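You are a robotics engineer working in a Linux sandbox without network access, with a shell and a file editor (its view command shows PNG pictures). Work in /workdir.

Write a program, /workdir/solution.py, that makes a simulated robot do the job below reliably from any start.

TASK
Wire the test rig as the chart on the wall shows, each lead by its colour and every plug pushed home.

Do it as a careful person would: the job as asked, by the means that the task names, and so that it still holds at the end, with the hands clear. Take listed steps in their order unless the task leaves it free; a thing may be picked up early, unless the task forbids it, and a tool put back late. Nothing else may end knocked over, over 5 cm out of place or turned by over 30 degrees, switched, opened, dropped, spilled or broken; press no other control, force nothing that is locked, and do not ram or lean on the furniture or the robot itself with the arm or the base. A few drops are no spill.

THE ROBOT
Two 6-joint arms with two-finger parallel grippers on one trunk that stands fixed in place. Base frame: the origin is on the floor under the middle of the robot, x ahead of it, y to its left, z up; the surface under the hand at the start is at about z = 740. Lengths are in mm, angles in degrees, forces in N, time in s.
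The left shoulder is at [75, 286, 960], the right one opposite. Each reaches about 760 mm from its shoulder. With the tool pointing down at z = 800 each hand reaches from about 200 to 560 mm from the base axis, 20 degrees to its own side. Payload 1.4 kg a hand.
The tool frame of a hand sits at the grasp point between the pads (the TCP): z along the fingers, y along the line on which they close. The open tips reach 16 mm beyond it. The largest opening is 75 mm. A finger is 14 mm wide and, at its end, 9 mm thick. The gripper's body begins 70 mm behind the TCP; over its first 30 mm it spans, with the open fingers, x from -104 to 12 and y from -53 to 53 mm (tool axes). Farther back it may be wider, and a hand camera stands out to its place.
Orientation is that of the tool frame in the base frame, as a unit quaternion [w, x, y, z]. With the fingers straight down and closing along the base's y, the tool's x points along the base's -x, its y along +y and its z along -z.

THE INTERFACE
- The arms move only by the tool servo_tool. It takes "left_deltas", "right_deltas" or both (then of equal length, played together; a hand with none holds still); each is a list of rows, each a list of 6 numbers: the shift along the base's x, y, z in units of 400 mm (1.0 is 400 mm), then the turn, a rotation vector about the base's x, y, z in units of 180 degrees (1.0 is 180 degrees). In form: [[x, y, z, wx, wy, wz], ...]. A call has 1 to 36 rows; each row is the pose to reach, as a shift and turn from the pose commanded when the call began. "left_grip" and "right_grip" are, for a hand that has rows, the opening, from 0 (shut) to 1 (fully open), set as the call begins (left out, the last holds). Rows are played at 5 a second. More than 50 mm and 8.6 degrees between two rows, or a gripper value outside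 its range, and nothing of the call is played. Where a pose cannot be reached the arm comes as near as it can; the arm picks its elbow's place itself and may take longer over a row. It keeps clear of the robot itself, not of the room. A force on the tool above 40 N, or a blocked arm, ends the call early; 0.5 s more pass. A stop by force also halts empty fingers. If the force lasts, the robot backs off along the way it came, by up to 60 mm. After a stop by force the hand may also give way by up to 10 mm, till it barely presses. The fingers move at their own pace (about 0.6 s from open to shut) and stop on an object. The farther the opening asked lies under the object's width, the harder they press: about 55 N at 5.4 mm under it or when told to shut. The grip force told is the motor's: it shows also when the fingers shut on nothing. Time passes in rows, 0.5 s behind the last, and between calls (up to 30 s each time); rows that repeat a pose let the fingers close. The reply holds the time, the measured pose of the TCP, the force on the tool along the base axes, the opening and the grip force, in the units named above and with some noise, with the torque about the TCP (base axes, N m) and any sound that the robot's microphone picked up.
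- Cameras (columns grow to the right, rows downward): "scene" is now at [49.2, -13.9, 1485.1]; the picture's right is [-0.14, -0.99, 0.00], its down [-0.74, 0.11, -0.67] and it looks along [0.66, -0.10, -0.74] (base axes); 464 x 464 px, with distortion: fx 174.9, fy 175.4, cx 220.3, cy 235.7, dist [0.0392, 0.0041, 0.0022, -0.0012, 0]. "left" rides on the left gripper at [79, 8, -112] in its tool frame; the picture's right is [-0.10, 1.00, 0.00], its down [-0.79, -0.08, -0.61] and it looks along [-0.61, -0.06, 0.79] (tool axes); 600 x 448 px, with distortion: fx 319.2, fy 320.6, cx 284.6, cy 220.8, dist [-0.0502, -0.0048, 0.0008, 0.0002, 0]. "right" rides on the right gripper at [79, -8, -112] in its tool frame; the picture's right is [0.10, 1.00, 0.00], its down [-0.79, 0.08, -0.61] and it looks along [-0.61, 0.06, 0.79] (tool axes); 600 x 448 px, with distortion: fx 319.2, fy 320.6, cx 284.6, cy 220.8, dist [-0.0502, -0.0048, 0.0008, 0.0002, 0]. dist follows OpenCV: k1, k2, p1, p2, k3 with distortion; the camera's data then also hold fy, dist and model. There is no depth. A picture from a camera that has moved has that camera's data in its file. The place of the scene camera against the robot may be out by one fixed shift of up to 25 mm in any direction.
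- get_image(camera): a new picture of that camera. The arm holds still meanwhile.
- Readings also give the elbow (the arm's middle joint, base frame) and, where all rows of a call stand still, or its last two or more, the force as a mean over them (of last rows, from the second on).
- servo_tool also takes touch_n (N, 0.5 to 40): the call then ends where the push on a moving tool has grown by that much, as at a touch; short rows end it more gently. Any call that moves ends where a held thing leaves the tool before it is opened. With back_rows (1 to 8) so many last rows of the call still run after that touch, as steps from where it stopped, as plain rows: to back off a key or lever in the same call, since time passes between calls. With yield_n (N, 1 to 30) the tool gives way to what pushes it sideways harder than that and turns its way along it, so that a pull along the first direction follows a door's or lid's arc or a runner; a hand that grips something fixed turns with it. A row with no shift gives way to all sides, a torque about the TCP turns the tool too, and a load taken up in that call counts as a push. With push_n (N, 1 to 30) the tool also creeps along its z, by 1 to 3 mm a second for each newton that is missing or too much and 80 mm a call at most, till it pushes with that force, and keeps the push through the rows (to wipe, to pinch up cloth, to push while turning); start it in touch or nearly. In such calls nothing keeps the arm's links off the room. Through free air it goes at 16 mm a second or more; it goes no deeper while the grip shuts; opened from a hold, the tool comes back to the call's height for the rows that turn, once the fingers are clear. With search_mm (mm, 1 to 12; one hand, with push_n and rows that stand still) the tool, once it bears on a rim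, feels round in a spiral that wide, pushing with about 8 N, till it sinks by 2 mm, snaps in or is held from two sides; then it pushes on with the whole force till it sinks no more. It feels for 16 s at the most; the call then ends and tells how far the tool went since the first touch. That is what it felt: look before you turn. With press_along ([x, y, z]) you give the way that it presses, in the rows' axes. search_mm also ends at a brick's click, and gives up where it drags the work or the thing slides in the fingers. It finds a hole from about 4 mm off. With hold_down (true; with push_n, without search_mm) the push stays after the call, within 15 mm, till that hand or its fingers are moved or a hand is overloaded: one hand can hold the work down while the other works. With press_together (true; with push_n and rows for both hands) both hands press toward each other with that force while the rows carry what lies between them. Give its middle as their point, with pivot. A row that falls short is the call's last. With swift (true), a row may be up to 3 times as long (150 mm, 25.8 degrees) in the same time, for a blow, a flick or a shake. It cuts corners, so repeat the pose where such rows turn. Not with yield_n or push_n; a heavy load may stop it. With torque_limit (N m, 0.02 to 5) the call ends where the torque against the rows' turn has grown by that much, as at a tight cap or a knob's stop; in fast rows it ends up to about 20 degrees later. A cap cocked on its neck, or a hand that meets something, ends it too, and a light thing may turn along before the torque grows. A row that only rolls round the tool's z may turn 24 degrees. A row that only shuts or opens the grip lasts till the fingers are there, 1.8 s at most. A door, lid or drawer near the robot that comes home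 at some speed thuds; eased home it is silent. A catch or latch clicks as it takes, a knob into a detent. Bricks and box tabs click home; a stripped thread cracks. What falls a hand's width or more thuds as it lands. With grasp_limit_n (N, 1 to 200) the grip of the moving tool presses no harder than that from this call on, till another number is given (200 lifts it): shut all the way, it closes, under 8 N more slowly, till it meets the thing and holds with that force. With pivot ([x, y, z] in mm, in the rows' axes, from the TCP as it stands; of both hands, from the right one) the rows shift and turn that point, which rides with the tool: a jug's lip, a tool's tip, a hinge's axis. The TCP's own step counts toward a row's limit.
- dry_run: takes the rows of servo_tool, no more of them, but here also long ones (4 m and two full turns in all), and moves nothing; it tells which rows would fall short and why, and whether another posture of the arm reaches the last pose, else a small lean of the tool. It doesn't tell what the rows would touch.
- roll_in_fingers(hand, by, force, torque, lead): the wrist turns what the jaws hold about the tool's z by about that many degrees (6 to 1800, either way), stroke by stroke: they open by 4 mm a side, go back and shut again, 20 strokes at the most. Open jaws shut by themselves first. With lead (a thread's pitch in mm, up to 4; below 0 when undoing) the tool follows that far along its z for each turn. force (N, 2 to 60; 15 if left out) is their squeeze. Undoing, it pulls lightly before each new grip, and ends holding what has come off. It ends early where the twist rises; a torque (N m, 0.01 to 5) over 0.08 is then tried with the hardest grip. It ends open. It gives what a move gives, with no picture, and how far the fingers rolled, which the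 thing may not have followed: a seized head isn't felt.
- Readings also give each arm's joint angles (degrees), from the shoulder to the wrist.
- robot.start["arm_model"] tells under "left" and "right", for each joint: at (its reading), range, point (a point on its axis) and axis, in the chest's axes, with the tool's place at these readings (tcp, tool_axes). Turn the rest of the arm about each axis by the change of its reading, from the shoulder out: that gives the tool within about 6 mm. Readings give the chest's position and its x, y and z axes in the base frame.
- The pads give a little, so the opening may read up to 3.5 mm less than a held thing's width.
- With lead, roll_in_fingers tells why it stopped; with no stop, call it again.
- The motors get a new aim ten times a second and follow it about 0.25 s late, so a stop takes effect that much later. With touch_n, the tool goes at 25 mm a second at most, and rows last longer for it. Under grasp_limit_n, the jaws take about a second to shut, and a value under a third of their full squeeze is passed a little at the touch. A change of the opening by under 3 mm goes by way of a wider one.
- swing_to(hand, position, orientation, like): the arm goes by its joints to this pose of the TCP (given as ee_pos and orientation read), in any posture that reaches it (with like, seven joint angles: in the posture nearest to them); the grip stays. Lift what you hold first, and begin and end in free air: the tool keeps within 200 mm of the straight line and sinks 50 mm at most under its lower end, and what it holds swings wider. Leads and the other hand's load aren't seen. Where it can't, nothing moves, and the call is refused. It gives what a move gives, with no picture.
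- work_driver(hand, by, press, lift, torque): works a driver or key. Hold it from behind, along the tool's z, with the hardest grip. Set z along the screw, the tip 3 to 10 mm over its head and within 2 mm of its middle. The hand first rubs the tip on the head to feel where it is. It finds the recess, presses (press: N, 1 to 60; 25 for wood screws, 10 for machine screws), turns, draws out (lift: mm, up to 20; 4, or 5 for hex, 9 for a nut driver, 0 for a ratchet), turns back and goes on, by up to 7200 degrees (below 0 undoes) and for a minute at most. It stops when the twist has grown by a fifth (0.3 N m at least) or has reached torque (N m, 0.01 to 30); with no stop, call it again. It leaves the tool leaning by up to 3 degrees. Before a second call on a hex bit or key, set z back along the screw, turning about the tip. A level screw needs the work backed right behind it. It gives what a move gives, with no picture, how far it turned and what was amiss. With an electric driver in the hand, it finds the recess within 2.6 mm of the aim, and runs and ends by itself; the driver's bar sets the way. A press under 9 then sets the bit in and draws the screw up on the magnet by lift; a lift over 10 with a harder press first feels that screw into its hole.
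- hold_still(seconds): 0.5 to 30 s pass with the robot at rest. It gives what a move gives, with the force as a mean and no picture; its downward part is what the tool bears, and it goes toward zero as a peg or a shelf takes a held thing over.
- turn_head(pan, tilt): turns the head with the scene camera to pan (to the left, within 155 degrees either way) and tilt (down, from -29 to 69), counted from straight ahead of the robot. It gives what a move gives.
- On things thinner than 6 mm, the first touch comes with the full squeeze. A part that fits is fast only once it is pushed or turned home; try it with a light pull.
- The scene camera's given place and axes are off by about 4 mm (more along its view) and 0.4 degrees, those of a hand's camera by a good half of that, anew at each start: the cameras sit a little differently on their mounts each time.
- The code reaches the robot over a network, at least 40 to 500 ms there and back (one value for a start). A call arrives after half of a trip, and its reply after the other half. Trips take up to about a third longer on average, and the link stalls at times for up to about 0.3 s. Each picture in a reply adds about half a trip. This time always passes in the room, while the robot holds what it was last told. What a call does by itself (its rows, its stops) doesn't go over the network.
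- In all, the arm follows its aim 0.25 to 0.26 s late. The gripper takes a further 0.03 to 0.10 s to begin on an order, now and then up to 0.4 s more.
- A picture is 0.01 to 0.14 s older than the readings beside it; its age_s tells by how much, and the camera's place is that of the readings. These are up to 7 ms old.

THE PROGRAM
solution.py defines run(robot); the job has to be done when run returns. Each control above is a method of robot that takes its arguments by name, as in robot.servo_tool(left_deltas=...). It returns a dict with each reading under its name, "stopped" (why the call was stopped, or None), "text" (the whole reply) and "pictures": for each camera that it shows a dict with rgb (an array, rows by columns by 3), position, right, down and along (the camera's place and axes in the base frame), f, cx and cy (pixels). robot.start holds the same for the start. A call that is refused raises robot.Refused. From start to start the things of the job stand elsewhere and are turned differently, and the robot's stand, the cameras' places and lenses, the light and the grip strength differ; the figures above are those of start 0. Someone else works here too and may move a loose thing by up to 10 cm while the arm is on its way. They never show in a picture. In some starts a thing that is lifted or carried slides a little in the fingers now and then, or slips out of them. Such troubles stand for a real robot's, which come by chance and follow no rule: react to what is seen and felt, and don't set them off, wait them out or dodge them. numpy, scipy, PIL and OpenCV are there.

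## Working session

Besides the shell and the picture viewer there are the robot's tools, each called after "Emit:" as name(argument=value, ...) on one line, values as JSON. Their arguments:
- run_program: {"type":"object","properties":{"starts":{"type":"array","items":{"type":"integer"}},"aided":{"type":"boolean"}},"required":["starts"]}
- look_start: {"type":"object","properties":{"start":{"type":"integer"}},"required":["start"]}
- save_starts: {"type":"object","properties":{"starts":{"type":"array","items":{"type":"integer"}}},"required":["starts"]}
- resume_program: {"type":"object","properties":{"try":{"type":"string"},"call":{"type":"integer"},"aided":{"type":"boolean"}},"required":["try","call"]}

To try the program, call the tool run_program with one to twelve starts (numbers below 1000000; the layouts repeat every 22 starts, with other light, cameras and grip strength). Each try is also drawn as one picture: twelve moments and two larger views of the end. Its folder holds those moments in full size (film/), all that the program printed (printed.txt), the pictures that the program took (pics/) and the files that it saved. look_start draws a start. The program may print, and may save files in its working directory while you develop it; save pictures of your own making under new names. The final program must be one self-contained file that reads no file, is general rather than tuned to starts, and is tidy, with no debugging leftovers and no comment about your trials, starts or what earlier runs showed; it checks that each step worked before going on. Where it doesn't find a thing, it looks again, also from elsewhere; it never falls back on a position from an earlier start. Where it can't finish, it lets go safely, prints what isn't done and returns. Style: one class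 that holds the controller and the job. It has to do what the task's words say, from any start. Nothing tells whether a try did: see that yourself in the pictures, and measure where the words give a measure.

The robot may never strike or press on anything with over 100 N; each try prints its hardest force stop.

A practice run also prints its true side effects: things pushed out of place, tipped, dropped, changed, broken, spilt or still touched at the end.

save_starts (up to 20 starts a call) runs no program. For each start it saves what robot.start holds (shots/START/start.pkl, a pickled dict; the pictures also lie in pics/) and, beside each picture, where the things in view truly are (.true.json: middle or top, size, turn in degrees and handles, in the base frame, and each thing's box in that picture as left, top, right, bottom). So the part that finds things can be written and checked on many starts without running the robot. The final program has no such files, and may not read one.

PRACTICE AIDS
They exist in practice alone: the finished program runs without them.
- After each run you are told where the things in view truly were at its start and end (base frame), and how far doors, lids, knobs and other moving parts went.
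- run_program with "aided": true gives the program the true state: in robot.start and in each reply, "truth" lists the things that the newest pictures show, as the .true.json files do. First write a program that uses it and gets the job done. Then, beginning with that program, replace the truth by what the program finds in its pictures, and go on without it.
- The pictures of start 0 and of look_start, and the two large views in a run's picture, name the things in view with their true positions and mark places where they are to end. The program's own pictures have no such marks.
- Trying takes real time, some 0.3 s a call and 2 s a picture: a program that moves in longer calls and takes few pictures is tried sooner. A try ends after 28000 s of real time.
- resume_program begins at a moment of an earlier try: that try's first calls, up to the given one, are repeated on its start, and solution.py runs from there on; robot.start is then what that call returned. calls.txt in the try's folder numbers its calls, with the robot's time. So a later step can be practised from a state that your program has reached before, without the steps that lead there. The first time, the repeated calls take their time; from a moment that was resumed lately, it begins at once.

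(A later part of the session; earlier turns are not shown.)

```bash
cd /workdir && cat part1.py
```

```text
"""Wire the test rig as its wall chart shows.

All planning is done in the rig's frame: the origin is the middle socket of
the hub, x points into the rig, y to the left and z up (mm and degrees).
The hand cameras measure the rig, the plugs and the fingers by fitting edge
models, and these fits keep a model of the arms' reading errors up to date.
"""
import itertools
from collections import Counter
from types import SimpleNamespace

import cv2
import numpy as np
from scipy.spatial.transform import Rotation

SIDE = {"left": 1, "right": -1}

# The rig, from left to right as on the chart: name, y and kind of each socket.
PORTS = [("POWER", 120.0, "barrel"), ("A", 80.0, "square"), ("B", 40.0, "square"),
         ("C", 0.0, "square"), ("D", -40.0, "square"), ("USB", -80.0, "usb"),
         ("SOUND", -120.0, "jack")]
DEVICES = [("BATTERY", 372.0, "barrel"), ("JOYSTICK", 290.3, "square"),
           ("SONAR", 208.5, "square"), ("SERVO", -208.5, "square"),
           ("CAMERA", -290.3, "usb"), ("SPEAKER", -372.0, "jack")]
HUB_FACE = (147.4, -33.4, 31.7)       # half width, lower edge, upper edge
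DEVICE_FACE = (34.4, -34.7, 32.1)
RIG_DEPTH = 69.8
RAIL_EDGE = (-6.0, 410.0, -38.0)      # the front edge of the plate under the boxes: x, half length, z
MAT_Z = -43.0
WALL_X = 85.0

# Plugs. A plug's frame sits in the middle of its body, with x toward the tip.
KINDS = {"square": SimpleNamespace(hole=(12.4, 8.9), tip=13.0, width=17.0, round=False),
         "usb": SimpleNamespace(hole=(12.8, 5.3), tip=9.0, width=17.0, round=False),
         "barrel": SimpleNamespace(hole=(6.1, 6.1), tip=10.0, width=13.0, round=True),
         "jack": SimpleNamespace(hole=(4.1, 4.1), tip=14.0, width=13.0, round=True)}
HALF_LENGTH = 13.0
HALF_HEIGHT = 6.5
SLEEVE = 10.0
REST_Z = MAT_Z + HALF_HEIGHT          # the middle of a lying plug
LEAD_REACH = 340.0                    # about as far as a loose plug lies from its mate
TOW = 100.0                           # how far a badly lying plug is pulled by its lead
CAUGHT = 2.8                          # a tip that goes this deep has found its socket
HOME_GAP = 1.4                        # a plug that seems to stand out more is pushed once more
MOST_GAP = 2.3                        # and after that, it may seem to stand out this much
MOST_TRIES = 8                        # for each socket

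# Colours as log(red / green) and log(blue / green), counted from the mat's.
TINTS = {"red": (1.6, -0.07), "yellow": (0.45, -1.8), "green": (-0.55, -0.39),
         "blue": (-0.54, 1.04), "purple": (0.72, 1.15), "white": (0.18, 0.17)}

# The chart on the wall: its middle, and from there (y, z) its pins and the ends of its lines.
CHART = np.array([WALL_X, 0.0, 230.0])
CHART_PINS = np.array([(218.3, 120.2), (-218.3, 120.2), (-218.3, -120.2), (218.3, -120.2)])
CHART_PORTS = [(162.3 - 54.1 * i, 16.0) for i in range(len(PORTS))]
CHART_DEVICES = [(185.3 - 74.1 * i, -57.0) for i in range(len(DEVICES))]

# The outline of a finger in the tool frame, y counted from its inner face.
FINGER_BACK = [(6.0, 2.9, 13.2), (6.7, 7.6, -14.8), (7.5, 19.4, -44.8)]
FINGER_FRONT = [(-6.0, 0.0, 12.8), (-23.5, 0.7, -4.6), (-45.0, 2.6, -25.2)]
FINGER_END = [(6.0, 0.7, 14.7), (6.0, 1.8, 14.7)]
FINGERTIP = np.array([0.0, 0.0, 14.0])
FULL_OPENING = 75.0

# A hand's shut fingers, body, camera and wrist, each by its cross-sections (z, from x, to x, half width).
HAND_SHAPE = [[(15, -6, 6, 3), (-12, -30, 7, 12), (-32, -51, 7, 20), (-50, -94, 8, 25), (-70, -100, 10, 22)],
              [(-65, -70, -16, 54), (-115, -70, -16, 54)],
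              [(-106, 60, 88, 15), (-126, -20, 102, 15)],
              [(-100, -35, 15, 30), (-190, -35, 35, 35)]]
HAND_BOX = list(itertools.product((-104, 12), (-53, 53), (-70, -100)))
STAND = (167.0, 824.0, 36.0)          # the beam of the robot's stand (base frame): front, middle z, half height
STAND_ROOM = 10.0                     # a plug that lies nearer to the beam is hard to take
TRAVEL_Z = 60.0

# The arms: the joints that move and their stiffness (N m / rad). Then, in degrees: how far
# a command has to lead each to overcome its friction, half its play, and how far it droops
# unread for each metre of the lever on which the hand's weight acts.
JOINTS = [0, 1, 3, 4, 5, 6]
STIFFNESS = np.array([80.0, 80.0, 80.0, 10.0, 10.0, 10.0])
ELBOW, WRIST_YAW = 2, 4
FRICTION = np.array([0.24, 0.65, 0.5, 0.25, 0.38, 0.25])
PLAY = np.array([0.15, 0.01, 0.01, 0.04, 0.05, 0.04])
DROOP = np.array([0.0, 1.2, 0.0, 3.0, 10.0, 1.0])
HAND_MIDDLE = np.array([-10.0, 0.0, -100.0])
FLEX = 0.05                           # the share of a joint's strain that its reading misses


class Trouble(Exception):
    """A step did not work out."""


def pose(shift=(0, 0, 0), turn=(0, 0, 0)):
    """The 4x4 pose with this position and rotation vector."""
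    result = np.eye(4)
    result[:3, :3] = Rotation.from_rotvec(np.asarray(turn, float), degrees=True).as_matrix()
    result[:3, 3] = shift
    return result


def tool_pose(position, yaw=0.0, lean=0.0):
    """A hand that points down, leans its fingers ahead and is turned by yaw."""
    return pose(position, (0, 0, yaw)) @ pose(turn=(0, 180 - lean, 0))


def difference(to, start):
    """The shift and rotation vector that lead from one pose to another."""
    turn = Rotation.from_matrix(to[:3, :3] @ start[:3, :3].T).as_rotvec(degrees=True)
    return np.r_[to[:3, 3] - start[:3, 3], turn]


def carry(frame, points):
    """Points given in a frame, expressed in that frame's parent."""
    return np.asarray(points, float) @ frame[:3, :3].T + frame[:3, 3]


def rigid(axes, position):
    """The pose nearest to these slightly noisy axes (columns)."""
    left, _, right = np.linalg.svd(axes)
    result = pose(position)
    result[:3, :3] = left @ right
    return result


def edge(start, end, count, bright=(0, 0, 0)):
    """Samples of a straight edge: point, step to the next, and the brighter side if known."""
    step = (np.asarray(end, float) - start) / count
    points = start + np.outer(np.arange(count) + 0.5, step)
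    return np.hstack([points, np.tile(np.r_[step, bright], (count, 1))])


def ramp(value, low, high):
    """0 at low and beyond, 1 at high and beyond."""
    return np.clip((value - low) / (high - low), 0.0, 1.0)


def heading(frame):
    """The direction of a frame's x axis, seen from above."""
    return np.degrees(np.arctan2(frame[1, 0], frame[0, 0]))


def lean_of(tool):
    """How far a hand that faces the rig leans its fingers ahead."""
    return np.degrees(np.arctan2(tool[0, 2], -tool[2, 2]))


inverse = np.linalg.inv


class RigWiring:
    """The controller and the job."""

    def __init__(self, robot):
        self.robot = robot
        self.reply = robot.start
        # The robot's base in the rig's frame (x, y, z, yaw), then for each arm the
        # lasting and the passing part of its joints' reading errors.
        self.state = np.zeros(28)
        self.doubt = np.diag(np.r_[[25.0, 25.0, 6.0, 3.0],
                                   np.tile([1.5, 1.5, 1.5, 2.0, 2.0, 2.5] + [0.25] * 6, 2)] ** 2)
        self.arms = {hand: self.make_arm(hand, 4 + 12 * i) for i, hand in enumerate(SIDE)}
        self.rig_edges = self.make_rig_edges()
        self.hand_points = self.make_hand_points()
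        self.busy = None          # the arm that is not parked
        self.leads = {}           # colour: its device and its port, as the chart shows
        self.loose = {}           # colour: its plugs as last seen on the mat
        self.plugged = {}         # socket: the colour of the plug in it
        self.seated = {}          # socket whose plug is home: the gap at which it no longer would be
        self.snapped = False      # whether a plug was heard to snap home
        self.popped = False       # whether a plug was heard to come out
        self.failures = Counter()

    # ------------------------------------------------------------ kinematics

    def make_arm(self, hand, first):
        start = self.robot.start
        model = start["arm_model"][hand]
        chest = rigid(np.array(start["chest axes"], float).T, start["chest position"])
        axes = np.array(model["axis"], float)[JOINTS] @ chest[:3, :3].T
        at = np.array(model["at"], float)[JOINTS]
        arm = SimpleNamespace(
            hand=hand, at=at, q=at, link=at, aim=at, seen_at=at,
            limits=np.array(model["range"], float)[JOINTS].T,
            points=carry(chest, np.array(model["point"])[JOINTS]),
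            axes=axes / np.linalg.norm(axes, axis=1, keepdims=True),
            tool=chest @ rigid(np.array(model["tool_axes"], float).T, model["tcp"]),
            lasting=slice(first, first + 6), passing=slice(first + 6, first + 12),
            leads=np.outer((-1, 1), FRICTION + PLAY), adrift=False,
            opening=start[hand + "_grip_width"], held=None)
        arm.command = arm.tool
        arm.told_mount = inverse(self.read_tool(hand)) @ self.read_camera(start["pictures"][hand])
        arm.mount = arm.told_mount
        return arm

    def read_tool(self, hand):
        w, x, y, z = self.reply[hand + "_orientation"]
        return rigid(Rotation.from_quat([x, y, z, w]).as_matrix(), self.reply[hand + "_ee_pos"])

    @staticmethod
    def read_camera(picture):
        axes = np.array([picture["right"], picture["down"], picture["along"]], float).T
        return rigid(axes, picture["position"])

    @staticmethod
    def forward(arm, q):
        """The tool's pose in the base frame, and its change per degree of each joint."""
        turns = Rotation.from_rotvec(arm.axes * (q - arm.at)[:, None], degrees=True).as_matrix()
        turn, shift, axes, points = np.eye(3), np.zeros(3), [], []
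        for step, axis, point in zip(turns, arm.axes, arm.points):
            axes.append(turn @ axis)
            points.append(turn @ point + shift)
            shift = shift + turn @ (point - step @ point)
            turn = turn @ step
        tool = np.eye(4)
        tool[:3, :3], tool[:3, 3] = turn, shift
        tool = tool @ arm.tool
        sweep = np.radians(np.cross(axes, tool[:3, 3] - np.array(points)))
        return tool, np.vstack([sweep.T, np.transpose(axes)])

    def solve(self, arm, goal, q, margin=0.0, mm_per_degree=3.0):
        """Joint angles near q for a pose in the base frame, and by how much they miss it."""
        weight = np.repeat([1.0, mm_per_degree], 3)
        low, high = arm.limits[0] + margin, arm.limits[1] - margin
        for _ in range(30):
            tool, jacobian = self.forward(arm, q)
            miss = difference(goal, tool) * weight
            if np.linalg.norm(miss) < 0.02:
                break
            jacobian = jacobian * weight[:, None]
            step = np.linalg.solve(jacobian.T @ jacobian + 0.02 * np.eye(6), jacobian.T @ miss)
            q = np.clip(q + step * min(1.0, 20.0 / np.abs(step).max()), low, high)
        return q, np.linalg.norm(miss)

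    def base(self):
        return pose(self.state[:3], (0, 0, self.state[3]))

    def offset(self, arm, q):
        """How far the joints truly are from their readings in this posture."""
        tool, jacobian = self.forward(arm, q)
        lever = np.degrees(jacobian[2]) + np.cross(jacobian[3:].T, tool[:3, :3] @ HAND_MIDDLE)[:, 2]
        return self.state[arm.lasting] + self.state[arm.passing] - DROOP * lever / 1000

    def angles(self, arm):
        """Where the joints truly are."""
        return arm.link + self.offset(arm, arm.q) - FLEX * (arm.aim - arm.q)

    def tool(self, arm):
        """Where the tool truly is, in the rig's frame."""
        return self.base() @ self.forward(arm, self.angles(arm))[0]

    def posture(self, arm, goal, margin=4.0):
        """The joint readings at which the tool is truly at the goal; None if out of reach."""
        goal = inverse(self.base()) @ goal
        dx, dy = goal[:2, 3] - arm.points[0, :2]
        bearing = np.degrees(np.arctan2(dy, dx))
        yaw = np.degrees(np.arctan2(-goal[0, 1], goal[1, 1]))
        twist = (yaw - bearing + 180) % 360 - 180
        guess = np.array([bearing * arm.axes[0, 2], 30, 100, 30, 90,
                          np.clip(twist, -110, 110) * SIDE[arm.hand]])
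        q, miss = self.solve(arm, goal, guess, margin)
        return q - self.offset(arm, q) if miss < 0.5 else None

    def sensitivity(self, arm):
        """How the tool's true pose depends on the state."""
        base = self.base()
        tool, jacobian = self.forward(arm, self.angles(arm))
        result = np.zeros((6, len(self.state)))
        result[:3, :3] = np.eye(3)
        result[:3, 3] = np.radians(np.cross([0, 0, 1], base[:3, :3] @ tool[:3, 3]))
        result[5, 3] = 1.0
        jacobian = np.kron(np.eye(2), base[:3, :3]) @ jacobian
        result[:, arm.lasting] = result[:, arm.passing] = jacobian
        return result

    def age_errors(self, arm):
        """The passing errors fade as the arm moves on from where they were measured."""
        keep = np.ones(len(self.state))
        keep[arm.passing] = 0.9 * np.exp(-np.linalg.norm(arm.q - arm.seen_at) / 60.0)
        self.state *= keep
        self.doubt = self.doubt * np.outer(keep, keep) + np.diag(0.25 ** 2 * (1 - keep ** 2))
        arm.seen_at = arm.q

    def learn(self, sensitivity, change, doubt_after):
        """Take a measured correction of some function of the state into the state."""
        before = sensitivity @ self.doubt @ sensitivity.T
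        gain = self.doubt @ sensitivity.T @ inverse(before)
        self.state += gain @ change
        self.doubt -= gain @ (before - doubt_after) @ gain.T
        self.doubt = (self.doubt + self.doubt.T) / 2

    # ---------------------------------------------------------------- motion

    def play(self, arm, aims, opening=None):
        """Command a series of joint angles, one row each."""
        if arm.adrift:
            self.regain(arm)
        poses, last = [], arm.aim
        for aim in aims:
            aim = self.off_stand(arm, aim, arm.opening if opening is None else opening)
            span = difference(self.forward(arm, aim)[0], self.forward(arm, last)[0])
            count = int(max(np.linalg.norm(span[:3]) / 44, np.linalg.norm(span[3:]) / 7.5)) + 1
            poses += [self.forward(arm, last + (aim - last) * (i + 1) / count)[0]
                      for i in range(count)]
            last = aim
        for first in range(0, len(poses), 36):
            part = poses[first:first + 36]
            rows = [(difference(p, arm.command) / np.repeat([400.0, 180.0], 3)).tolist()
                    for p in part]
            call = {arm.hand + "_deltas": rows}
            if opening is not None and first == 0:
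                call[arm.hand + "_grip"] = opening / FULL_OPENING
            self.take_reply(arm, self.robot.servo_tool(**call))
            arm.command, arm.aim = part[-1], last
            stopped = self.reply["stopped"] or ("out of reach" in self.reply["text"] and "out of reach")
            if stopped:
                self.regain(arm)
                raise Trouble("the arm was stopped: %s" % stopped)
< truncated lines 317-692 >
...or yaw in np.arange(-15, 15.1, 1.5):
            turn = pose(turn=(0, 0, yaw))
            flat = self.sample(layers.astype(np.float32), self.pixels(view, carry(turn, grid)))
            _, score, _, at = cv2.minMaxLoc(cv2.matchTemplate(flat, template, cv2.TM_CCORR))
            if score > best[0]:
                best = (score, turn @ pose(grid[at[::-1]] - grid[corner]))
        return best[0] / template[template > 0].sum(), best[1]

    def find_rig_from_head(self):
        """Place the robot roughly in the rig's frame."""
        for pan, tilt in ((0, 55), (-10, 45), (12, 50)):
            self.robot.turn_head(pan=pan, tilt=tilt)
            picture = self.robot.get_image(camera="scene")["pictures"]["scene"]
            score, rig = self.match_rig(self.make_view(picture, self.base() @ self.read_camera(picture)))
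            if score > 0.3:
                self.state[:4] = difference(inverse(rig) @ self.base(), np.eye(4))[[0, 1, 2, 5]]
                return
        raise Trouble("the rig was not found")

    def spot_sockets(self, view):
        """The hub's sockets as a row of dark spots: their places in the rig and their pixels."""
        grey = view.soft.mean(2)
        dark = 1 - grey / cv2.morphologyEx(grey, cv2.MORPH_CLOSE, np.ones((21, 21), np.uint8))
        _, labels, sizes, spots = cv2.connectedComponentsWithStats(((dark > 0.25) * view.free).astype(np.uint8))
        depth = np.bincount(labels.ravel(), dark.ravel()) / sizes[:, 4]
        solid = sizes[:, 4] / (sizes[:, 2] * sizes[:, 3])
        at = self.on_plane(view, spots, 0, 0.0)[:, 1:]
        keep = (solid > 0.5) & (sizes[:, 4] > 3) & (sizes[:, 4] < 400) & (np.abs(at) < (220, 90)).all(1)
        spots, at, worth = spots[keep], at[keep], (depth * solid)[keep]
        ys = np.array([y for _, y, _ in PORTS])
        best = (0.0, [], [])
        for a, d in itertools.permutations(at, 2):
            if 96 < a[0] - d[0] < 144 and abs(a[1] - d[1]) < 30:
                row = d + np.outer((ys - ys[4]) / (ys[1] - ys[4]), a - d)
                gaps = np.linalg.norm(row[:, None] - at, axis=2)
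                hit, nearest = gaps.min(1) < 2.5 + np.abs(ys - 20) / 40, gaps.argmin(1)
                if hit.sum() >= 6 and worth[nearest[hit]].sum() > best[0]:
                    best = (worth[nearest[hit]].sum(), np.outer(ys[hit], (0, 1, 0)), spots[nearest[hit]])
        return best[1:]

    def find_rig_from_hand(self, arm, view):
        """A wide search for the rig in a hand's picture, for an arm whose errors are unknown."""
        sockets, spots = self.spot_sockets(view)
        if len(spots) == 0:
            return False
        before = self.state.copy()
        for _ in range(4):
            tool, sensitivity = self.tool(arm), self.sensitivity(arm)

            def sockets_at(change):
                moved = pose(tool[:3, 3] + change[:3], change[3:]) @ pose(-tool[:3, 3]) @ tool
                return self.project(view, carry(inverse(moved @ arm.mount), sockets)).ravel()

            now = sockets_at(np.zeros(6))
            jacobian = np.transpose([sockets_at(0.1 * step) - now for step in np.eye(6)]) * 10 @ sensitivity
            miss = spots.ravel() - now + jacobian @ (self.state - before)
            spread = jacobian @ self.doubt @ jacobian.T + 0.25 * np.eye(len(now))
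            self.state = before + self.doubt @ jacobian.T @ np.linalg.solve(spread, miss)
        view.camera = self.tool(arm) @ arm.mount
        if self.track_rig(arm, view, (3, 5, 6, 4, 3, 2, 2)):
            return True
        self.state = before
        return False

    def track_rig(self, arm, view, reaches=(6, 4, 2, 2), socket=None, sideways=False):
        """Measure the rig in a hand's picture and correct the model of the arm by it.

        A socket that is in plain view anchors the fit. Seen sideways, the boxes'
        rounded upper edges mislead, so the rail's edge stands in for them.
        """
        clear = SimpleNamespace(**vars(view))
        clear.free = view.free.copy()
        plugs = [(self.home(taken), taken[2]) for taken in self.plugged]
        if arm.held:
            plugs.append((self.tool(arm) @ arm.held.place, arm.held.kind))
        for place, kind in plugs:
            self.fill(clear.free, self.pixels(view, carry(place, self.plug_bounds(kind))), 0)
        edges = self.rig_edges[(self.rig_edges[:, 0] < 30) | (view.camera[2, 3] > 100)]
        if sideways:
            x, y, z = RAIL_EDGE
            edges = np.vstack([edges[edges[:, 2] < 30], edge((x, -y, z), (x, y, z), 200, (1, 0, 0))])
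        start = np.zeros(6)
        if socket:
            start[1:3] = self.spot_hole(clear, socket)
            edges = np.vstack([edges] + [self.hole_edges(socket)] * 3)
        place, sensitivity = inverse(view.camera), self.sensitivity(arm)
        fit = self.fit(clear, place, lambda _: edges, place @ pose(self.tool(arm)[:3, 3]),
                       sensitivity @ self.doubt @ sensitivity.T, reaches, start=start)
        view.rig, view.start = fit, start  # dev
        if fit.matched < 100 or fit.share < 0.45:
            return False
        self.learn(sensitivity, -fit.change, fit.doubt)
        view.camera = self.tool(arm) @ arm.mount
        return True

    def spot_hole(self, view, socket):
        """How far (y, z) from its expected place the dark hole of a socket is seen."""
        edges = self.hole_edges(socket)
        shifts = np.array(list(itertools.product([0.0], *[np.arange(-5, 5.1, 0.25)] * 2)))
        sides = [self.pixels(view, shifts[:, None] + edges[:, :3] + out * edges[:, 6:]) for out in (-0.5, 0.4)]
        inside, outside = (self.sample(view.soft, side).mean(2) for side in sides)
        free = self.sample(view.free, sides[0]) * self.sample(view.free, sides[1])
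        score = (np.clip(outside - inside, -0.15, 0.15) * free).mean(1)
        return shifts[np.argmax(score - 0.0008 * (shifts ** 2).sum(1)), 1:]

    def calibrate_mount(self, arm, view):
        """Find how the camera sits on its hand, from the outline of the open fingers."""
        edges = []
        for sign in (1, -1):
            for line, outward, count in ((FINGER_BACK, (0, sign, 0), 12), (FINGER_END, (0, 0, 1), 4),
                                         (FINGER_FRONT, (0, -sign, 0), 8)):
                line = (np.array(line) + (0, arm.opening / 2, 0)) * (1, sign, 1)
                edges += [edge(a, b, count, outward) for a, b in zip(line, line[1:])]
        view.free[:] = 1
        fit = self.fit(view, inverse(arm.told_mount), lambda _: np.vstack(edges), np.eye(4),
                       np.diag(np.repeat([3.0, 0.25], 3) ** 2), (14, 10, 6, 3, 2), 0.5)
        if fit.share > 0.7:
            arm.mount = inverse(fit.place)
        return fit.share > 0.7

    # ----------------------------------------------------- finding the plugs

    @staticmethod
    def home(socket, gap=0.0):
        """The pose of a plug in this socket, or drawn out of it by gap."""
        return pose((-HALF_LENGTH - gap, socket[1], 0))

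    @staticmethod
    def section(kind, grow=0.0):
        """The corners (y, z) of the cross-section of a plug's body."""
        if KINDS[kind].round:
            angles = np.radians(np.arange(0, 360, 15))
            return (HALF_HEIGHT + grow) * np.c_[np.cos(angles), np.sin(angles)]
        half = np.array([KINDS[kind].width / 2, HALF_HEIGHT]) + grow - 0.4
        return half * [(1, -1), (1, 1), (-1, 1), (-1, -1)]

    def plug_body(self, kind, grow=0.0):
        return np.array([(sign * (HALF_LENGTH + grow), y, z)
                         for sign in (1, -1) for y, z in self.section(kind, grow)])

    @staticmethod
    def plug_sleeve(grow=0.0):
        angles = np.radians(np.arange(0, 360, 30))
        return np.array([(x, (r + grow) * np.cos(a), (r + grow) * np.sin(a)) for a in angles
                         for x, r in ((-HALF_LENGTH, 4.0), (-HALF_LENGTH - SLEEVE - grow, 2.6))])

    def plug_bounds(self, kind):
        return np.vstack([self.plug_body(kind, 1.5), self.plug_sleeve(1.5)])

    def plug_edges(self, view, kind, place):
        """The edges of a plug's body that a camera sees when the plug has this pose."""
        eye, corners, length = inverse(place)[:3, 3], self.section(kind), HALF_LENGTH - 0.25
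        following = np.roll(corners, -1, 0)
        outward = (following - corners)[:, ::-1] * (1, -1)
        facing = ((eye[1:] - corners) * outward).sum(1) > 4 * np.linalg.norm(outward, axis=1)
        smooth, edges = KINDS[kind].round, []
        for i, (a, b) in enumerate(zip(corners, following)):
            if (facing[i] != facing[i - 1]) or (facing[i] and not smooth):
                edges.append(edge((1 - length, *a), (length - 1, *a), 8))
            inset = 0.0 if smooth else 0.08 * (b - a)
            for x in (length, -length):
                if facing[i] or eye[0] / x > 1:
                    edges.append(edge((x, *(a + inset)), (x, *(b - inset)), 1 if smooth else 8))
        edges = np.vstack(edges or [np.zeros((0, 9))])
        if eye[0] > 0:
            return edges
        sleeve = cv2.convexHull(self.project(view, carry(place, self.plug_sleeve(0.7))).astype(np.float32))
        pixels = self.project(view, carry(place, edges[:, :3])).tolist()
        return edges[[cv2.pointPolygonTest(sleeve, pixel, False) < 0 for pixel in pixels]]

    def match_plug(self, view, likeness, kind, places, slack):
        """Which of these poses (camera's frame), shifted across the view, fits a colour's patch."""
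        best = (-1.0, None)
        padded = cv2.copyMakeBorder(likeness.astype(np.float32), *[300] * 4, cv2.BORDER_CONSTANT)
        for place in places:
            scale = view.lens[0, 0] / place[2, 3]
            tail = [(x - HALF_LENGTH - SLEEVE, y, z) for x, y, z in itertools.product((0, -5), (-2, 2), (-2, 2))]
            tip = list(itertools.product((HALF_LENGTH, HALF_LENGTH + 9), (-6, 6), (-3, 3)))
            shapes = [self.project(view, carry(place, points)) + 300 for points in (
                self.plug_body(kind), self.plug_sleeve(), tail, self.plug_body(kind, 4.0),
                self.plug_sleeve(4.0), tip)]
            low = np.vstack(shapes).min(0).astype(int)
            size = np.vstack(shapes).max(0).astype(int) - low + 2
            masks = [np.zeros(size[::-1], np.float32) for _ in shapes]
            for mask, shape in zip(masks, shapes):
                self.fill(mask, shape - low)
            body, sleeve, tail, around, around_sleeve, tip = masks
            inside = np.maximum.reduce([body, sleeve, tail])
            outside = np.maximum(around, around_sleeve) * (1 - inside) * (1 - tip)
            stem = inside - body
            template = (body / body.sum() * 0.8 + stem / max(stem.sum(), 1) * 0.2 - outside / outside.sum())
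            room = int(slack * scale) + 1
            (left, top), (right, bottom) = low - room, low + size + room
            if min(left, top) < 0 or right > padded.shape[1] or bottom > padded.shape[0]:
                continue
            scores = cv2.matchTemplate(padded[top:bottom, left:right], template, cv2.TM_CCORR)
            _, score, _, at = cv2.minMaxLoc(scores)
            if score > best[0]:
                best = (score, pose(np.r_[(np.array(at) - room) / scale, 0]) @ place)
        return best

    def lying_plug(self, view, likeness, kind, point, yaws, spread):
        """The plug on the mat with one of these yaws, about spread from this point, if any."""
        places = [inverse(view.camera) @ pose(point, (0, 0, yaw)) for yaw in yaws]
        score, place = self.match_plug(view, likeness, kind, places, 6.0 + spread)
        if score < 0.5:
            return None
        place, eye, doubt = view.camera @ place, view.camera[:3, 3], np.array([spread, spread, 2.0])
        ray = (place[:3, 3] - eye) / doubt
        place[:3, 3] = eye + ray * doubt * ((point - eye) / doubt @ ray) / (ray @ ray)
        plug = self.trace_plug(view, kind, place, np.diag(np.r_[doubt, 1.0, 1.0, 6.0] ** 2), (4, 3, 2, 2))
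        plug.score = score + 0.3 * plug.share
        return plug

    def trace_plug(self, view, kind, place, doubt, reaches):
        """Refine the pose of a lying plug by its edges."""
        place = inverse(view.camera) @ place
        fit = self.fit(view, place, lambda p: self.plug_edges(view, kind, p), place, doubt, reaches)
        place = view.camera @ fit.place
        return SimpleNamespace(place=pose(place[:3, 3], (0, 0, heading(place))),
                               doubt=fit.doubt, share=fit.share)

    def follow_plug(self, view, colour, kind, plug):
        """Measure a lying plug again from nearer by. None if it is no longer there."""
        doubt = plug.doubt + np.diag(np.array([0.7, 0.7, 0.7, 0.5, 0.5, 1.0]) ** 2)
        tries = [self.trace_plug(view, kind, plug.place @ pose(shift), doubt, (5, 4, 3, 2, 2))
                 for shift in ((0, 0, 0), (0, 2, 0), (0, -2, 0), (0, 0, 2), (0, 0, -2))]
        best = max(tries, key=lambda found: found.share - 0.05 * np.linalg.norm(
            found.place[:3, 3] - plug.place[:3, 3]))
        return best if best.share > 0.4 and self.cover(view, colour, kind, best.place) > 0.3 else None

    def cover(self, view, colour, kind, place):
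        """How much of what is in view of a plug's body with this pose has this colour."""
        body = np.zeros_like(view.free)
        self.fill(body, self.pixels(view, carry(place, self.plug_body(kind, -0.7))))
        body = (body * view.free) > 0
        return self.likeness(view, colour)[body].mean() if body.sum() > 20 else 0.0

    def spot_plugs(self, view, colour, kind):
        """The plugs of one colour that lie on the mat in this picture, best first."""
        likeness = self.likeness(view, colour)
        for socket in self.plugged:
            self.fill(likeness, self.pixels(view, carry(self.home(socket), self.plug_bounds(socket[2]))), 0)
        thick = cv2.distanceTransform((likeness > 0.5).astype(np.uint8), cv2.DIST_L2, 5)
        rows, columns = np.nonzero((thick > 2) & (thick >= cv2.dilate(thick, np.ones((9, 9), np.uint8))))
        if len(rows) == 0:
            return []
        points = self.on_plane(view, np.c_[columns, rows], 2, REST_Z)
        radius = thick[rows, columns] * carry(inverse(view.camera), points)[:, 2] / view.lens[0, 0]
        on_mat = (points[:, 0] < -14) & (points[:, 0] > -480) & (np.abs(points[:, 1]) < 530)
        found, tried = [], []
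        for i in np.argsort(-radius):
            if not (on_mat[i] and 4.0 < radius[i] < 14) or len(tried) > 5 \
                    or any(np.linalg.norm(points[i] - other) < 12 for other in tried):
                continue
            tried.append(points[i])
            plug = self.lying_plug(view, likeness, kind, points[i], range(0, 360, 12), 5.0)
            if plug and all(np.linalg.norm(plug.place[:3, 3] - other.place[:3, 3]) > 12 for other in found):
                found.append(plug)
        return sorted(found, key=lambda plug: -plug.score)
```

```bash
cd /workdir && sed -n 315,694p part1.py
```

```text
                self.regain(arm)
                raise Trouble("the arm was stopped: %s" % stopped)

    def stand_gap(self, tool, opening):
        """How much nearer to the robot's stand a hand with this pose (base frame) may come."""
        x, _, z = self.hand_at(tool, opening)
        front, middle, half = STAND
        return np.min(x + 3 * np.maximum(np.abs(z - middle) - half, 0)) - front

    def off_stand(self, arm, q, opening):
        """These joint angles, or ones nearby that keep the hand off the robot's stand."""
        tool = self.forward(arm, q)[0]
        lack = min(-self.stand_gap(tool, opening), 20.0)
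        return self.solve(arm, pose((lack, 0, 0)) @ tool, q)[0] if lack > 0.05 else q

    def take_reply(self, arm, reply):
        self.reply = reply
        self.listen(reply)
        arm.opening = reply[arm.hand + "_grip_width"]
        angles = np.array(reply[arm.hand + "_joint angles"], float)[JOINTS]
        self.follow_motors(arm, self.read_tool(arm.hand), angles)

    def listen(self, reply):
        heard = str(reply.get("heard", ""))
        self.snapped |= "snap" in heard
        self.popped |= "pop" in heard
        if heard not in ("", "None", "[]"): self.note("  heard", heard)  # dev

    def follow_motors(self, arm, tool, near):
        """Take the joint angles from a reading of the tool. The links trail them by the play."""
        arm.q = self.solve(arm, tool, near)[0]
        arm.link = np.clip(arm.link, arm.q - PLAY, arm.q + PLAY)

    def regain(self, arm):
        """After a stop neither arm's commanded pose is known, so command one to where it stands."""
        for other in self.arms.values():
            other.adrift = other is not arm
        arm.command, arm.aim = self.read_tool(arm.hand), arm.q
        x, y, z, w = Rotation.from_matrix(arm.command[:3, :3]).as_quat().tolist()
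        try:
            self.take_reply(arm, self.robot.swing_to(
                hand=arm.hand, position=arm.command[:3, 3].tolist(), orientation=[w, x, y, z],
                like=list(self.reply[arm.hand + "_joint angles"])))
        except self.robot.Refused as refusal:
            print("The arm's command could not be reset:", refusal)

    def path(self, arm, start, end, speed):
        """Joint angles that ease the tool between two postures, straight but for keeping off the wall."""
        first, last = self.forward(arm, start)[0], self.forward(arm, end)[0]
        span = difference(last, first)
        seconds = max(np.linalg.norm(span[:3]) / speed, np.abs(end - start).max() / (speed / 5))
        count = int(5 * seconds) + 2
        result, detour = [], np.zeros(6)
        for t in np.arange(1, count) / count:
            share = t * t * (3 - 2 * t)
            q = start + (end - start) * share
            goal = self.forward(arm, q)[0]
            goal[:3, 3] = first[:3, 3] + span[:3] * share
            fronts = [carry(self.base() @ tool, HAND_BOX)[:, 0].max() for tool in (first, goal, last)]
            allowed = max(fronts[0] * (1 - share) + fronts[2] * share, WALL_X - 35)
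            goal[0, 3] -= max(fronts[1] - allowed, 0.0)
            detour = self.solve(arm, goal, q + detour, 2.0, 0.5)[0] - q
            result.append(q + detour)
        return result + [end]

    def lead_along(self, arm, postures, speed):
        """Commands for going through these postures, leading each joint by its friction and play."""
        aims, start, lead = [], arm.link, arm.aim - arm.link
        for end in postures:
            lead = np.select([end < start - 0.08, end > start + 0.08], arm.leads, np.clip(lead, *arm.leads))
            aims += [q + lead for q in self.path(arm, start, end, speed)]
            start = end
        return aims

    def go(self, arm, *goals, speed=150.0, opening=None):
        """Move the tool through free air along these poses, and learn how much lead each joint needs."""
        postures = [self.posture(arm, goal) for goal in goals]
        if any(q is None for q in postures):
            raise Trouble("a pose is out of reach")
        aims = self.lead_along(arm, postures, speed)
        arm.link = ([arm.link] + postures)[-2]
        used = np.outer((-1, 1), postures[-1] - arm.link) > 1.0
        self.play(arm, aims + aims[-1:] * 2, opening)
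        usual = np.outer((-1, 1), FRICTION + PLAY)
        arm.leads += used * (0.25 * np.clip(postures[-1] - arm.link, -0.4, 0.4) + 0.08 * (usual - arm.leads))

    def levers(self, arm, point):
        """How far (mm) a point of the tool moves in the rig's frame for a degree of each joint."""
        base = self.base()
        tool, jacobian = self.forward(arm, self.angles(arm))
        sweep, axes = base[:3, :3] @ jacobian[:3], base[:3, :3] @ jacobian[3:]
        return sweep + np.radians(np.cross(axes.T, point - carry(base, tool[:3, 3]))).T

    def press(self, arm, goal, point, speed, forces):
        """Move to a pose while pushing toward the rig at a point, by straining the soft joints.

        The push (N) goes from the first force to the second before the move,
        holds during it, and then goes through the other forces, one row each.
        """
        q = self.solve(arm, inverse(self.base()) @ goal, self.angles(arm))[0]
        aims = self.lead_along(arm, [q - self.offset(arm, q)], speed)
        per_newton = (1 + FLEX) * np.degrees(np.degrees(self.levers(arm, point)[0]) / 1000 / STIFFNESS)
        rows = [(aims[0], force) for force in np.linspace(*forces[:2], 4)[1:]]
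        rows += [(aim, forces[1]) for aim in aims] + [(aims[-1], force) for force in forces[2:]]
        self.play(arm, [aim + force * per_newton for aim, force in rows])

    def grip(self, arm, opening, rows=5):
        self.play(arm, [arm.aim] * rows, opening)

    @staticmethod
    def make_hand_points():
        """Points on the shut hand, and how they move for each mm that it opens."""
        parts = []
        for part in HAND_SHAPE:
            rings = [[(x, y, z) for x in np.linspace(low, high, 5) for y in (-half, 0, half)]
                     for z, low, high, half in part]
            parts.append(np.vstack([np.linspace(a, b, 4).reshape(-1, 3) for a, b in zip(rings, rings[1:])]))
        spread = [np.sign(parts[0]) * (0, 0.5, 0)] + [np.zeros_like(part) for part in parts[1:]]
        return np.vstack(parts), np.vstack(spread)

    def hand_at(self, tool, opening):
        """The x, y and z of the points on a hand with this pose."""
        shut, spread = self.hand_points
        return carry(tool, shut + opening * spread).T

    def has_room(self, arm, goal, margin=4.0, gap=0.0, opening=30.0, bend=28.0):
        """Whether the arm reaches a pose with its elbow bent and its hand clear of the rig and the stand."""
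        x, y, z = self.hand_at(goal, opening)
        hits = (np.abs(y) < 425) & (((x > -14) & (z < -30)) | ((x > -3) & (z < 36)) | ((x > 8) & (z < 85)))
        hits |= max(x.max(), carry(goal, HAND_BOX)[:, 0].max()) > WALL_X - 13
        for socket in self.plugged:
            hits |= (x > -42) & (np.abs(y - socket[1]) < 12) & (np.abs(z) < 12)
        if hits.any() or self.stand_gap(inverse(self.base()) @ goal, opening) < gap - 25:
            return False
        q = self.posture(arm, goal, margin)
        return q is not None and q[ELBOW] > bend and self.stand_gap(self.forward(arm, q)[0], opening) > gap

    def raised(self, arm, place):
        """A pose above this one from which the hand can move about freely, as a list of one or none."""
        above = place.copy()
        above[0, 3], above[2, 3] = min(place[0, 3], -55.0), max(place[2, 3], TRAVEL_Z)
        useful = np.linalg.norm(above - place) > 10 and self.posture(arm, above) is not None
        return [above] if useful else []

    def travel(self, arm, goal, opening=None):
        """Move to a pose by way of the free space above the mat."""
        if self.busy and self.busy is not arm:
            self.park(self.busy)
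        self.busy = arm
        self.go(arm, *self.raised(arm, self.tool(arm)), *self.raised(arm, goal), goal,
                speed=200.0, opening=opening)

    def park(self, arm):
        """Put an arm aside, high and clear of the mat."""
        aside = self.base() @ tool_pose((250, 480 * SIDE[arm.hand], 1000))
        if np.linalg.norm(aside[:3, 3] - self.tool(arm)[:3, 3]) > 30:
            self.go(arm, *self.raised(arm, self.tool(arm)), aside, speed=250.0)
        self.busy = None

    # -------------------------------------------------------------- pictures

    def look(self, arm):
        """A new picture from a hand, with all that is needed to measure in it."""
        reply = self.robot.get_image(camera=arm.hand)
        self.listen(reply)
        picture = reply["pictures"][arm.hand]
        self.follow_motors(arm, self.read_camera(picture) @ inverse(arm.told_mount), arm.q)
        self.age_errors(arm)
        view = self.make_view(picture, self.tool(arm) @ arm.mount)
        view.free = self.clear_of_gripper(view, arm)
        return view

    @staticmethod
    def make_view(picture, camera):
        rgb = picture["rgb"].astype(np.float32)
        lens = np.array([[picture["f"], 0, picture["cx"]],
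                         [0, picture.get("fy", picture["f"]), picture["cy"]], [0, 0, 1.0]])
        return SimpleNamespace(
            rgb=rgb, soft=np.sqrt(rgb + 4) / 4, twins=[], camera=camera, lens=lens, tint=None, others=None,
            dist=np.array(picture.get("dist", np.zeros(5)), float),
            free=np.ones(rgb.shape[:2], np.uint8))

    @staticmethod
    def project(view, points):
        """Pixels of points given in the camera's frame."""
        depth = np.maximum(points[..., 2], 1e-3)
        x, y = (np.clip(points[..., i] / depth, -3, 3) for i in (0, 1))
        k1, k2, p1, p2 = view.dist[:4]
        r2 = np.minimum(x * x + y * y, 3.0)
        scale = 1 + k1 * r2 + k2 * r2 * r2
        bent = np.stack([x * scale + 2 * p1 * x * y + p2 * (r2 + 2 * x * x),
                         y * scale + 2 * p2 * x * y + p1 * (r2 + 2 * y * y)], -1)
        return bent * np.diag(view.lens)[:2] + view.lens[:2, 2]

    def pixels(self, view, points):
        """Pixels of points given in the rig's frame."""
        return self.project(view, carry(inverse(view.camera), points))

    @staticmethod
    def on_plane(view, pixels, axis, level):
        """Where the rays of these pixels meet a plane across one of the rig's axes."""
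        flat = cv2.undistortPoints(np.asarray(pixels, float).reshape(-1, 1, 2), view.lens, view.dist)
        rays = np.c_[flat[:, 0], np.ones(len(flat))] @ view.camera[:3, :3].T
        reach = (level - view.camera[axis, 3]) / rays[:, axis]
        return view.camera[:3, 3] + rays * np.where(reach > 0, reach, 1e5)[:, None]

    @staticmethod
    def sample(image, pixels, how=cv2.INTER_LINEAR):
        return cv2.remap(image, pixels.astype(np.float32), None, how)

    @staticmethod
    def fill(mask, pixels, value=1):
        hull = cv2.convexHull(np.round(pixels * 8).astype(np.int32))
        cv2.fillConvexPoly(mask, hull, value, shift=3)

    def clear_of_gripper(self, view, arm):
        parts = [list(itertools.product((-100, 12), (-41, 41), (-100, -70)))]
        end = [(6, 0, 14.7), (6, 2.7, 14.7), (-6, 0, 14), (-6, 2.7, 14)]
        middle = [(6.7, 1.2, -14.8), (6.7, 7.6, -14.8), (-33, 1.4, -14.8), (-33, 7.6, -14.8)]
        root = [(8, 3, -70), (8, 23, -70), (8, 22, -51), (-90, 5, -50), (-90, 22, -50), (-90, 22, -70)]
        for sign in (1, -1):
            parts += [(np.array(part) + (0, arm.opening / 2, 0)) * (1, sign, 1)
                      for part in (end + middle, middle + root)]
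        free = np.ones_like(view.free)
        for part in parts:
            self.fill(free, self.project(view, carry(inverse(arm.mount), part)), 0)
        return cv2.erode(free, np.ones((3, 3), np.uint8))

    def find_edges(self, view, place, edges, reach):
        """Search the picture across each model edge.

        Gives for each sample the length in view that it stands for, and the
        pixel, normal and strength of what was found. If the view has twins, only
        edges count that are at the same pixels in all of them.
        """
        at = self.project(view, carry(place, edges[:, :3]))
        along = self.project(view, carry(place, edges[:, :3] + 0.1 * edges[:, 3:6])) - at
        length = 10 * np.linalg.norm(along, axis=1) + 1e-9
        along *= 10 / length[:, None]
        normal = along[:, ::-1] * (1, -1)
        bright = self.project(view, carry(place, edges[:, :3] + 0.1 * edges[:, 6:9])) - at
        sign = np.sign((bright * normal).sum(1))[:, None]
        steps = np.arange(-reach - 1.0, reach + 1.01, 0.5)
        grid = (at[:, None, None] + normal[:, None, None] * steps[:, None, None]
                + along[:, None, None] * np.array([-1.0, 0.0, 1.0])[:, None]).reshape(len(at), -1, 2)
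        profile = np.array([self.sample(soft, grid, cv2.INTER_CUBIC).reshape(len(at), -1, 3, 3).mean(2)
                            for soft in [view.soft] + view.twins])
        slope = profile[:, :, 2:] - profile[:, :, :-2]
        slope = np.where(sign == 0, np.sqrt((slope ** 2).mean(3)), slope.mean(3) * sign).min(0)
        free = self.sample(view.free, grid, cv2.INTER_NEAREST).reshape(len(at), -1, 3).all(2)
        slope *= free[:, 2:] & free[:, :-2]
        steps = steps[1:-1]
        best = 1 + np.argmax((slope * np.exp(-0.5 * (steps / reach) ** 2))[:, 1:-1], 1)
        before, peak, after = (slope[np.arange(len(at)), best + i] for i in (-1, 0, 1))
        shift = steps[best] + 0.25 * np.clip(
            (before - after) / np.minimum(before - 2 * peak + after, -1e-6), -2, 2)
        middle = free.shape[1] // 2
        visible = free[:, middle - 3:middle + 4].all(1)
        strength = np.minimum(peak / 0.12, 1.0) * (peak > 0.035) * (peak > np.maximum(before, after) - 0.01)
        return length * visible, at + normal * shift[:, None], normal, strength

    def fit(self, view, place, outline, pivot, doubt, reaches, noise=1.0, start=np.zeros(6)):
        """Fit a model's pose in the camera's frame to the edges in the picture.

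        outline(pose) gives the model's edges. The pose may shift and turn about
        the frame pivot, as far as the covariance doubt allows. The result tells
        the length (pixels) of the edges that match, and their share of all.
        """
        prior, inner = inverse(doubt), inverse(pivot) @ place
        change, known, matched, total = start, prior, 0.0, 0.0
        place = pivot @ pose(change[:3], change[3:]) @ inner
        for reach in reaches:
            edges = outline(place)
            found = (edges[:, :3], *self.find_edges(view, place, edges, reach))
            points, length, pixels, normal, strength = (part[found[1] > 0] for part in found)
            length = np.minimum(length, 5.0)
            for _ in range(4):
                seen = carry(place, points)
                miss = ((pixels - self.project(view, seen)) * normal).sum(1)
                pull = np.c_[normal, -(normal * seen[:, :2]).sum(1) / seen[:, 2]]
                pull = pull * view.lens[0, 0] / seen[:, 2:] @ pivot[:3, :3]
                lever = carry(inverse(pivot), seen) - change[:3]
                jacobian = np.c_[pull, np.radians(np.cross(lever, pull))]
                weight = strength * ramp(length, -1, 3) / (1 + (miss / (reach / 4)) ** 2) / noise ** 2
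                known = prior + jacobian.T @ (jacobian * weight[:, None])
                change = change + np.linalg.solve(known, jacobian.T @ (weight * miss) - prior @ change)
                place = pivot @ pose(change[:3], change[3:]) @ inner
            matched, total = length[(np.abs(miss) < 0.9) & (strength > 0)].sum(), length.sum()
        return SimpleNamespace(place=place, change=change, doubt=inverse(known),
                               matched=matched, share=matched / max(total, 1.0))

    @staticmethod
    def ratios(rgb):
        """Each pixel's two colour ratios and its brightness, as logarithms."""
        red, green, blue = np.moveaxis(np.log(rgb + 6), -1, 0)
        return np.stack([red - green, blue - green, (red + green + blue) / 3], -1)

    @staticmethod
    def hue(tint, colour):
        """How much these tints look like a strong colour, from 0 to 1."""
        wanted = np.array(TINTS[colour], np.float32)
        part = tint[..., :2] @ wanted / (wanted @ wanted)
        stray = np.linalg.norm(tint[..., :2] - part[..., None] * wanted, axis=-1) / np.linalg.norm(wanted)
        return ramp(part, 0.25, 0.5) * ramp(stray / np.maximum(part, 0.2), 0.5, 0.3)

    def tints(self, view):
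        """The picture's colour ratios and brightness, counted from the mat's."""
        if view.tint is None:
            tint = self.ratios(view.rgb)
            grid = np.stack(np.meshgrid(np.arange(-330, -20, 4.0), np.arange(-470, 470, 4.0), MAT_Z), -1)
            pixels = self.pixels(view, grid[:, :, 0])
            mat = self.sample(tint, pixels)[self.sample(view.free, pixels, cv2.INTER_NEAREST) > 0]
            if len(mat) < 50:
                raise Trouble("the mat is not in view")
            view.tint = tint - np.median(mat, 0)
        return view.tint

    def likeness(self, view, colour):
        """How much each pixel looks like this colour, from 0 to 1."""
        if colour != "white":
            return self.hue(self.tints(view), colour) * view.free
        tint = cv2.GaussianBlur(self.tints(view), (0, 0), 0.8)
        mat = ((np.linalg.norm(tint[..., :2], axis=2) < 0.15) & (tint[..., :2].sum(2) < 0.14)) * view.free
        mat = mat.astype(np.float32)
        near = cv2.GaussianBlur(tint * mat[..., None], (0, 0), 14)
        tint = tint - near / (cv2.GaussianBlur(mat, (0, 0), 14)[..., None] + 1e-3)
        grey = ramp(np.linalg.norm(tint[..., :2] - np.float32(TINTS[colour]), axis=2), 0.3, 0.18)
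        if view.camera[2, 3] < 130:       # in the hand's shadow, brightness tells nothing
            return grey * ramp(tint[..., :2].sum(2), 0.08, 0.18) * view.free
        return (grey * ramp(tint[..., :2].sum(2) + 0.3 * tint[..., 2], 0.12, 0.26)
                * ramp(tint[..., 2], -0.45, -0.15) * view.free)

    # ------------------------------------------------------- finding the rig

    @staticmethod
    def hole_edges(socket):
        _, y, kind = socket
        w, h = np.array(KINDS[kind].hole) / 2
        if KINDS[kind].round:
            angles = np.radians(np.arange(0, 360, 30))
            return np.array([(0, y + w * c, w * s, 0, -s * w / 2, c * w / 2, 0, c, s)
                             for c, s in zip(np.cos(angles), np.sin(angles))])
        edges = []
        for sign in (1, -1):
            edges.append(edge((0, y - w + 1, sign * h), (0, y + w - 1, sign * h), 5, (0, 0, sign)))
            edges.append(edge((0, y + sign * w, 1 - h), (0, y + sign * w, h - 1), 4, (0, sign, 0)))
        return np.vstack(edges)

    def make_rig_edges(self):
        edges = [self.hole_edges(socket) for socket in PORTS + DEVICES]
        for y, (w, low, high) in [(0.0, HUB_FACE)] + [(y, DEVICE_FACE) for _, y, _ in DEVICES]:
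            count = int(w / 4)
            edges.append(edge((0, y - w + 4, high), (0, y + w - 4, high), count, (0, 0, 1)))
            edges.append(edge((0, y - w + 4, low), (0, y + w - 4, low), count, (0, 0, -1 if y else 1)))
            for sign in (1, -1):
                edges.append(edge((1, y + sign * w, low + 4), (1, y + sign * w, high - 4), 6))
        w, _, high = HUB_FACE
        edges.append(edge((RIG_DEPTH, 5 - w, high + 1), (RIG_DEPTH, w - 5, high + 1), 30, (-1, 0, 0)))
        return np.vstack(edges)

    def match_rig(self, view):
        """Match the colours of the boxes' tops. Gives the score and where the rig seems to be."""
        tint = self.tints(view)
        white = ramp(tint[..., 2], 0.1, 0.5) * ramp(np.linalg.norm(tint[..., :2] - 0.18, axis=2), 0.3, 0.15)
        dark = ramp(tint[..., 2], -0.15, -0.5)
        layers = np.dstack([white, self.likeness(view, "blue"), self.likeness(view, "red"), dark])
        x, y = np.meshgrid(np.arange(-240, 320, 3.0), np.arange(-750, 750, 3.0))
        grid, row = np.dstack([x, y, np.full_like(x, HUB_FACE[2])]), (x > -12) & (x < RIG_DEPTH)
        boxes = {name: row & (np.abs(y - at) < DEVICE_FACE[0]) for name, at, _ in DEVICES}
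        rest = boxes["BATTERY"] | boxes["JOYSTICK"] | boxes["CAMERA"] | boxes["SPEAKER"]
        parts = (row & (np.abs(y) < HUB_FACE[0]), boxes["SONAR"], boxes["SERVO"], rest)
        near = [cv2.dilate(part.astype(np.uint8), np.ones((11, 11), np.uint8)) for part in parts]
        template = np.dstack([2.0 * part - around for part, around in zip(parts, near)]) * (1, 2, 2, 0.4)
        rows, columns = np.nonzero(np.any(template, axis=2))
        corner = rows.min(), columns.min()
        template = template[corner[0]:rows.max() + 1, corner[1]:columns.max() + 1].astype(np.float32)
        best = (-np.inf, None)
        for yaw in np.arange(-15, 15.1, 1.5):
            turn = pose(turn=(0, 0, yaw))
            flat = self.sample(layers.astype(np.float32), self.pixels(view, carry(turn, grid)))
```

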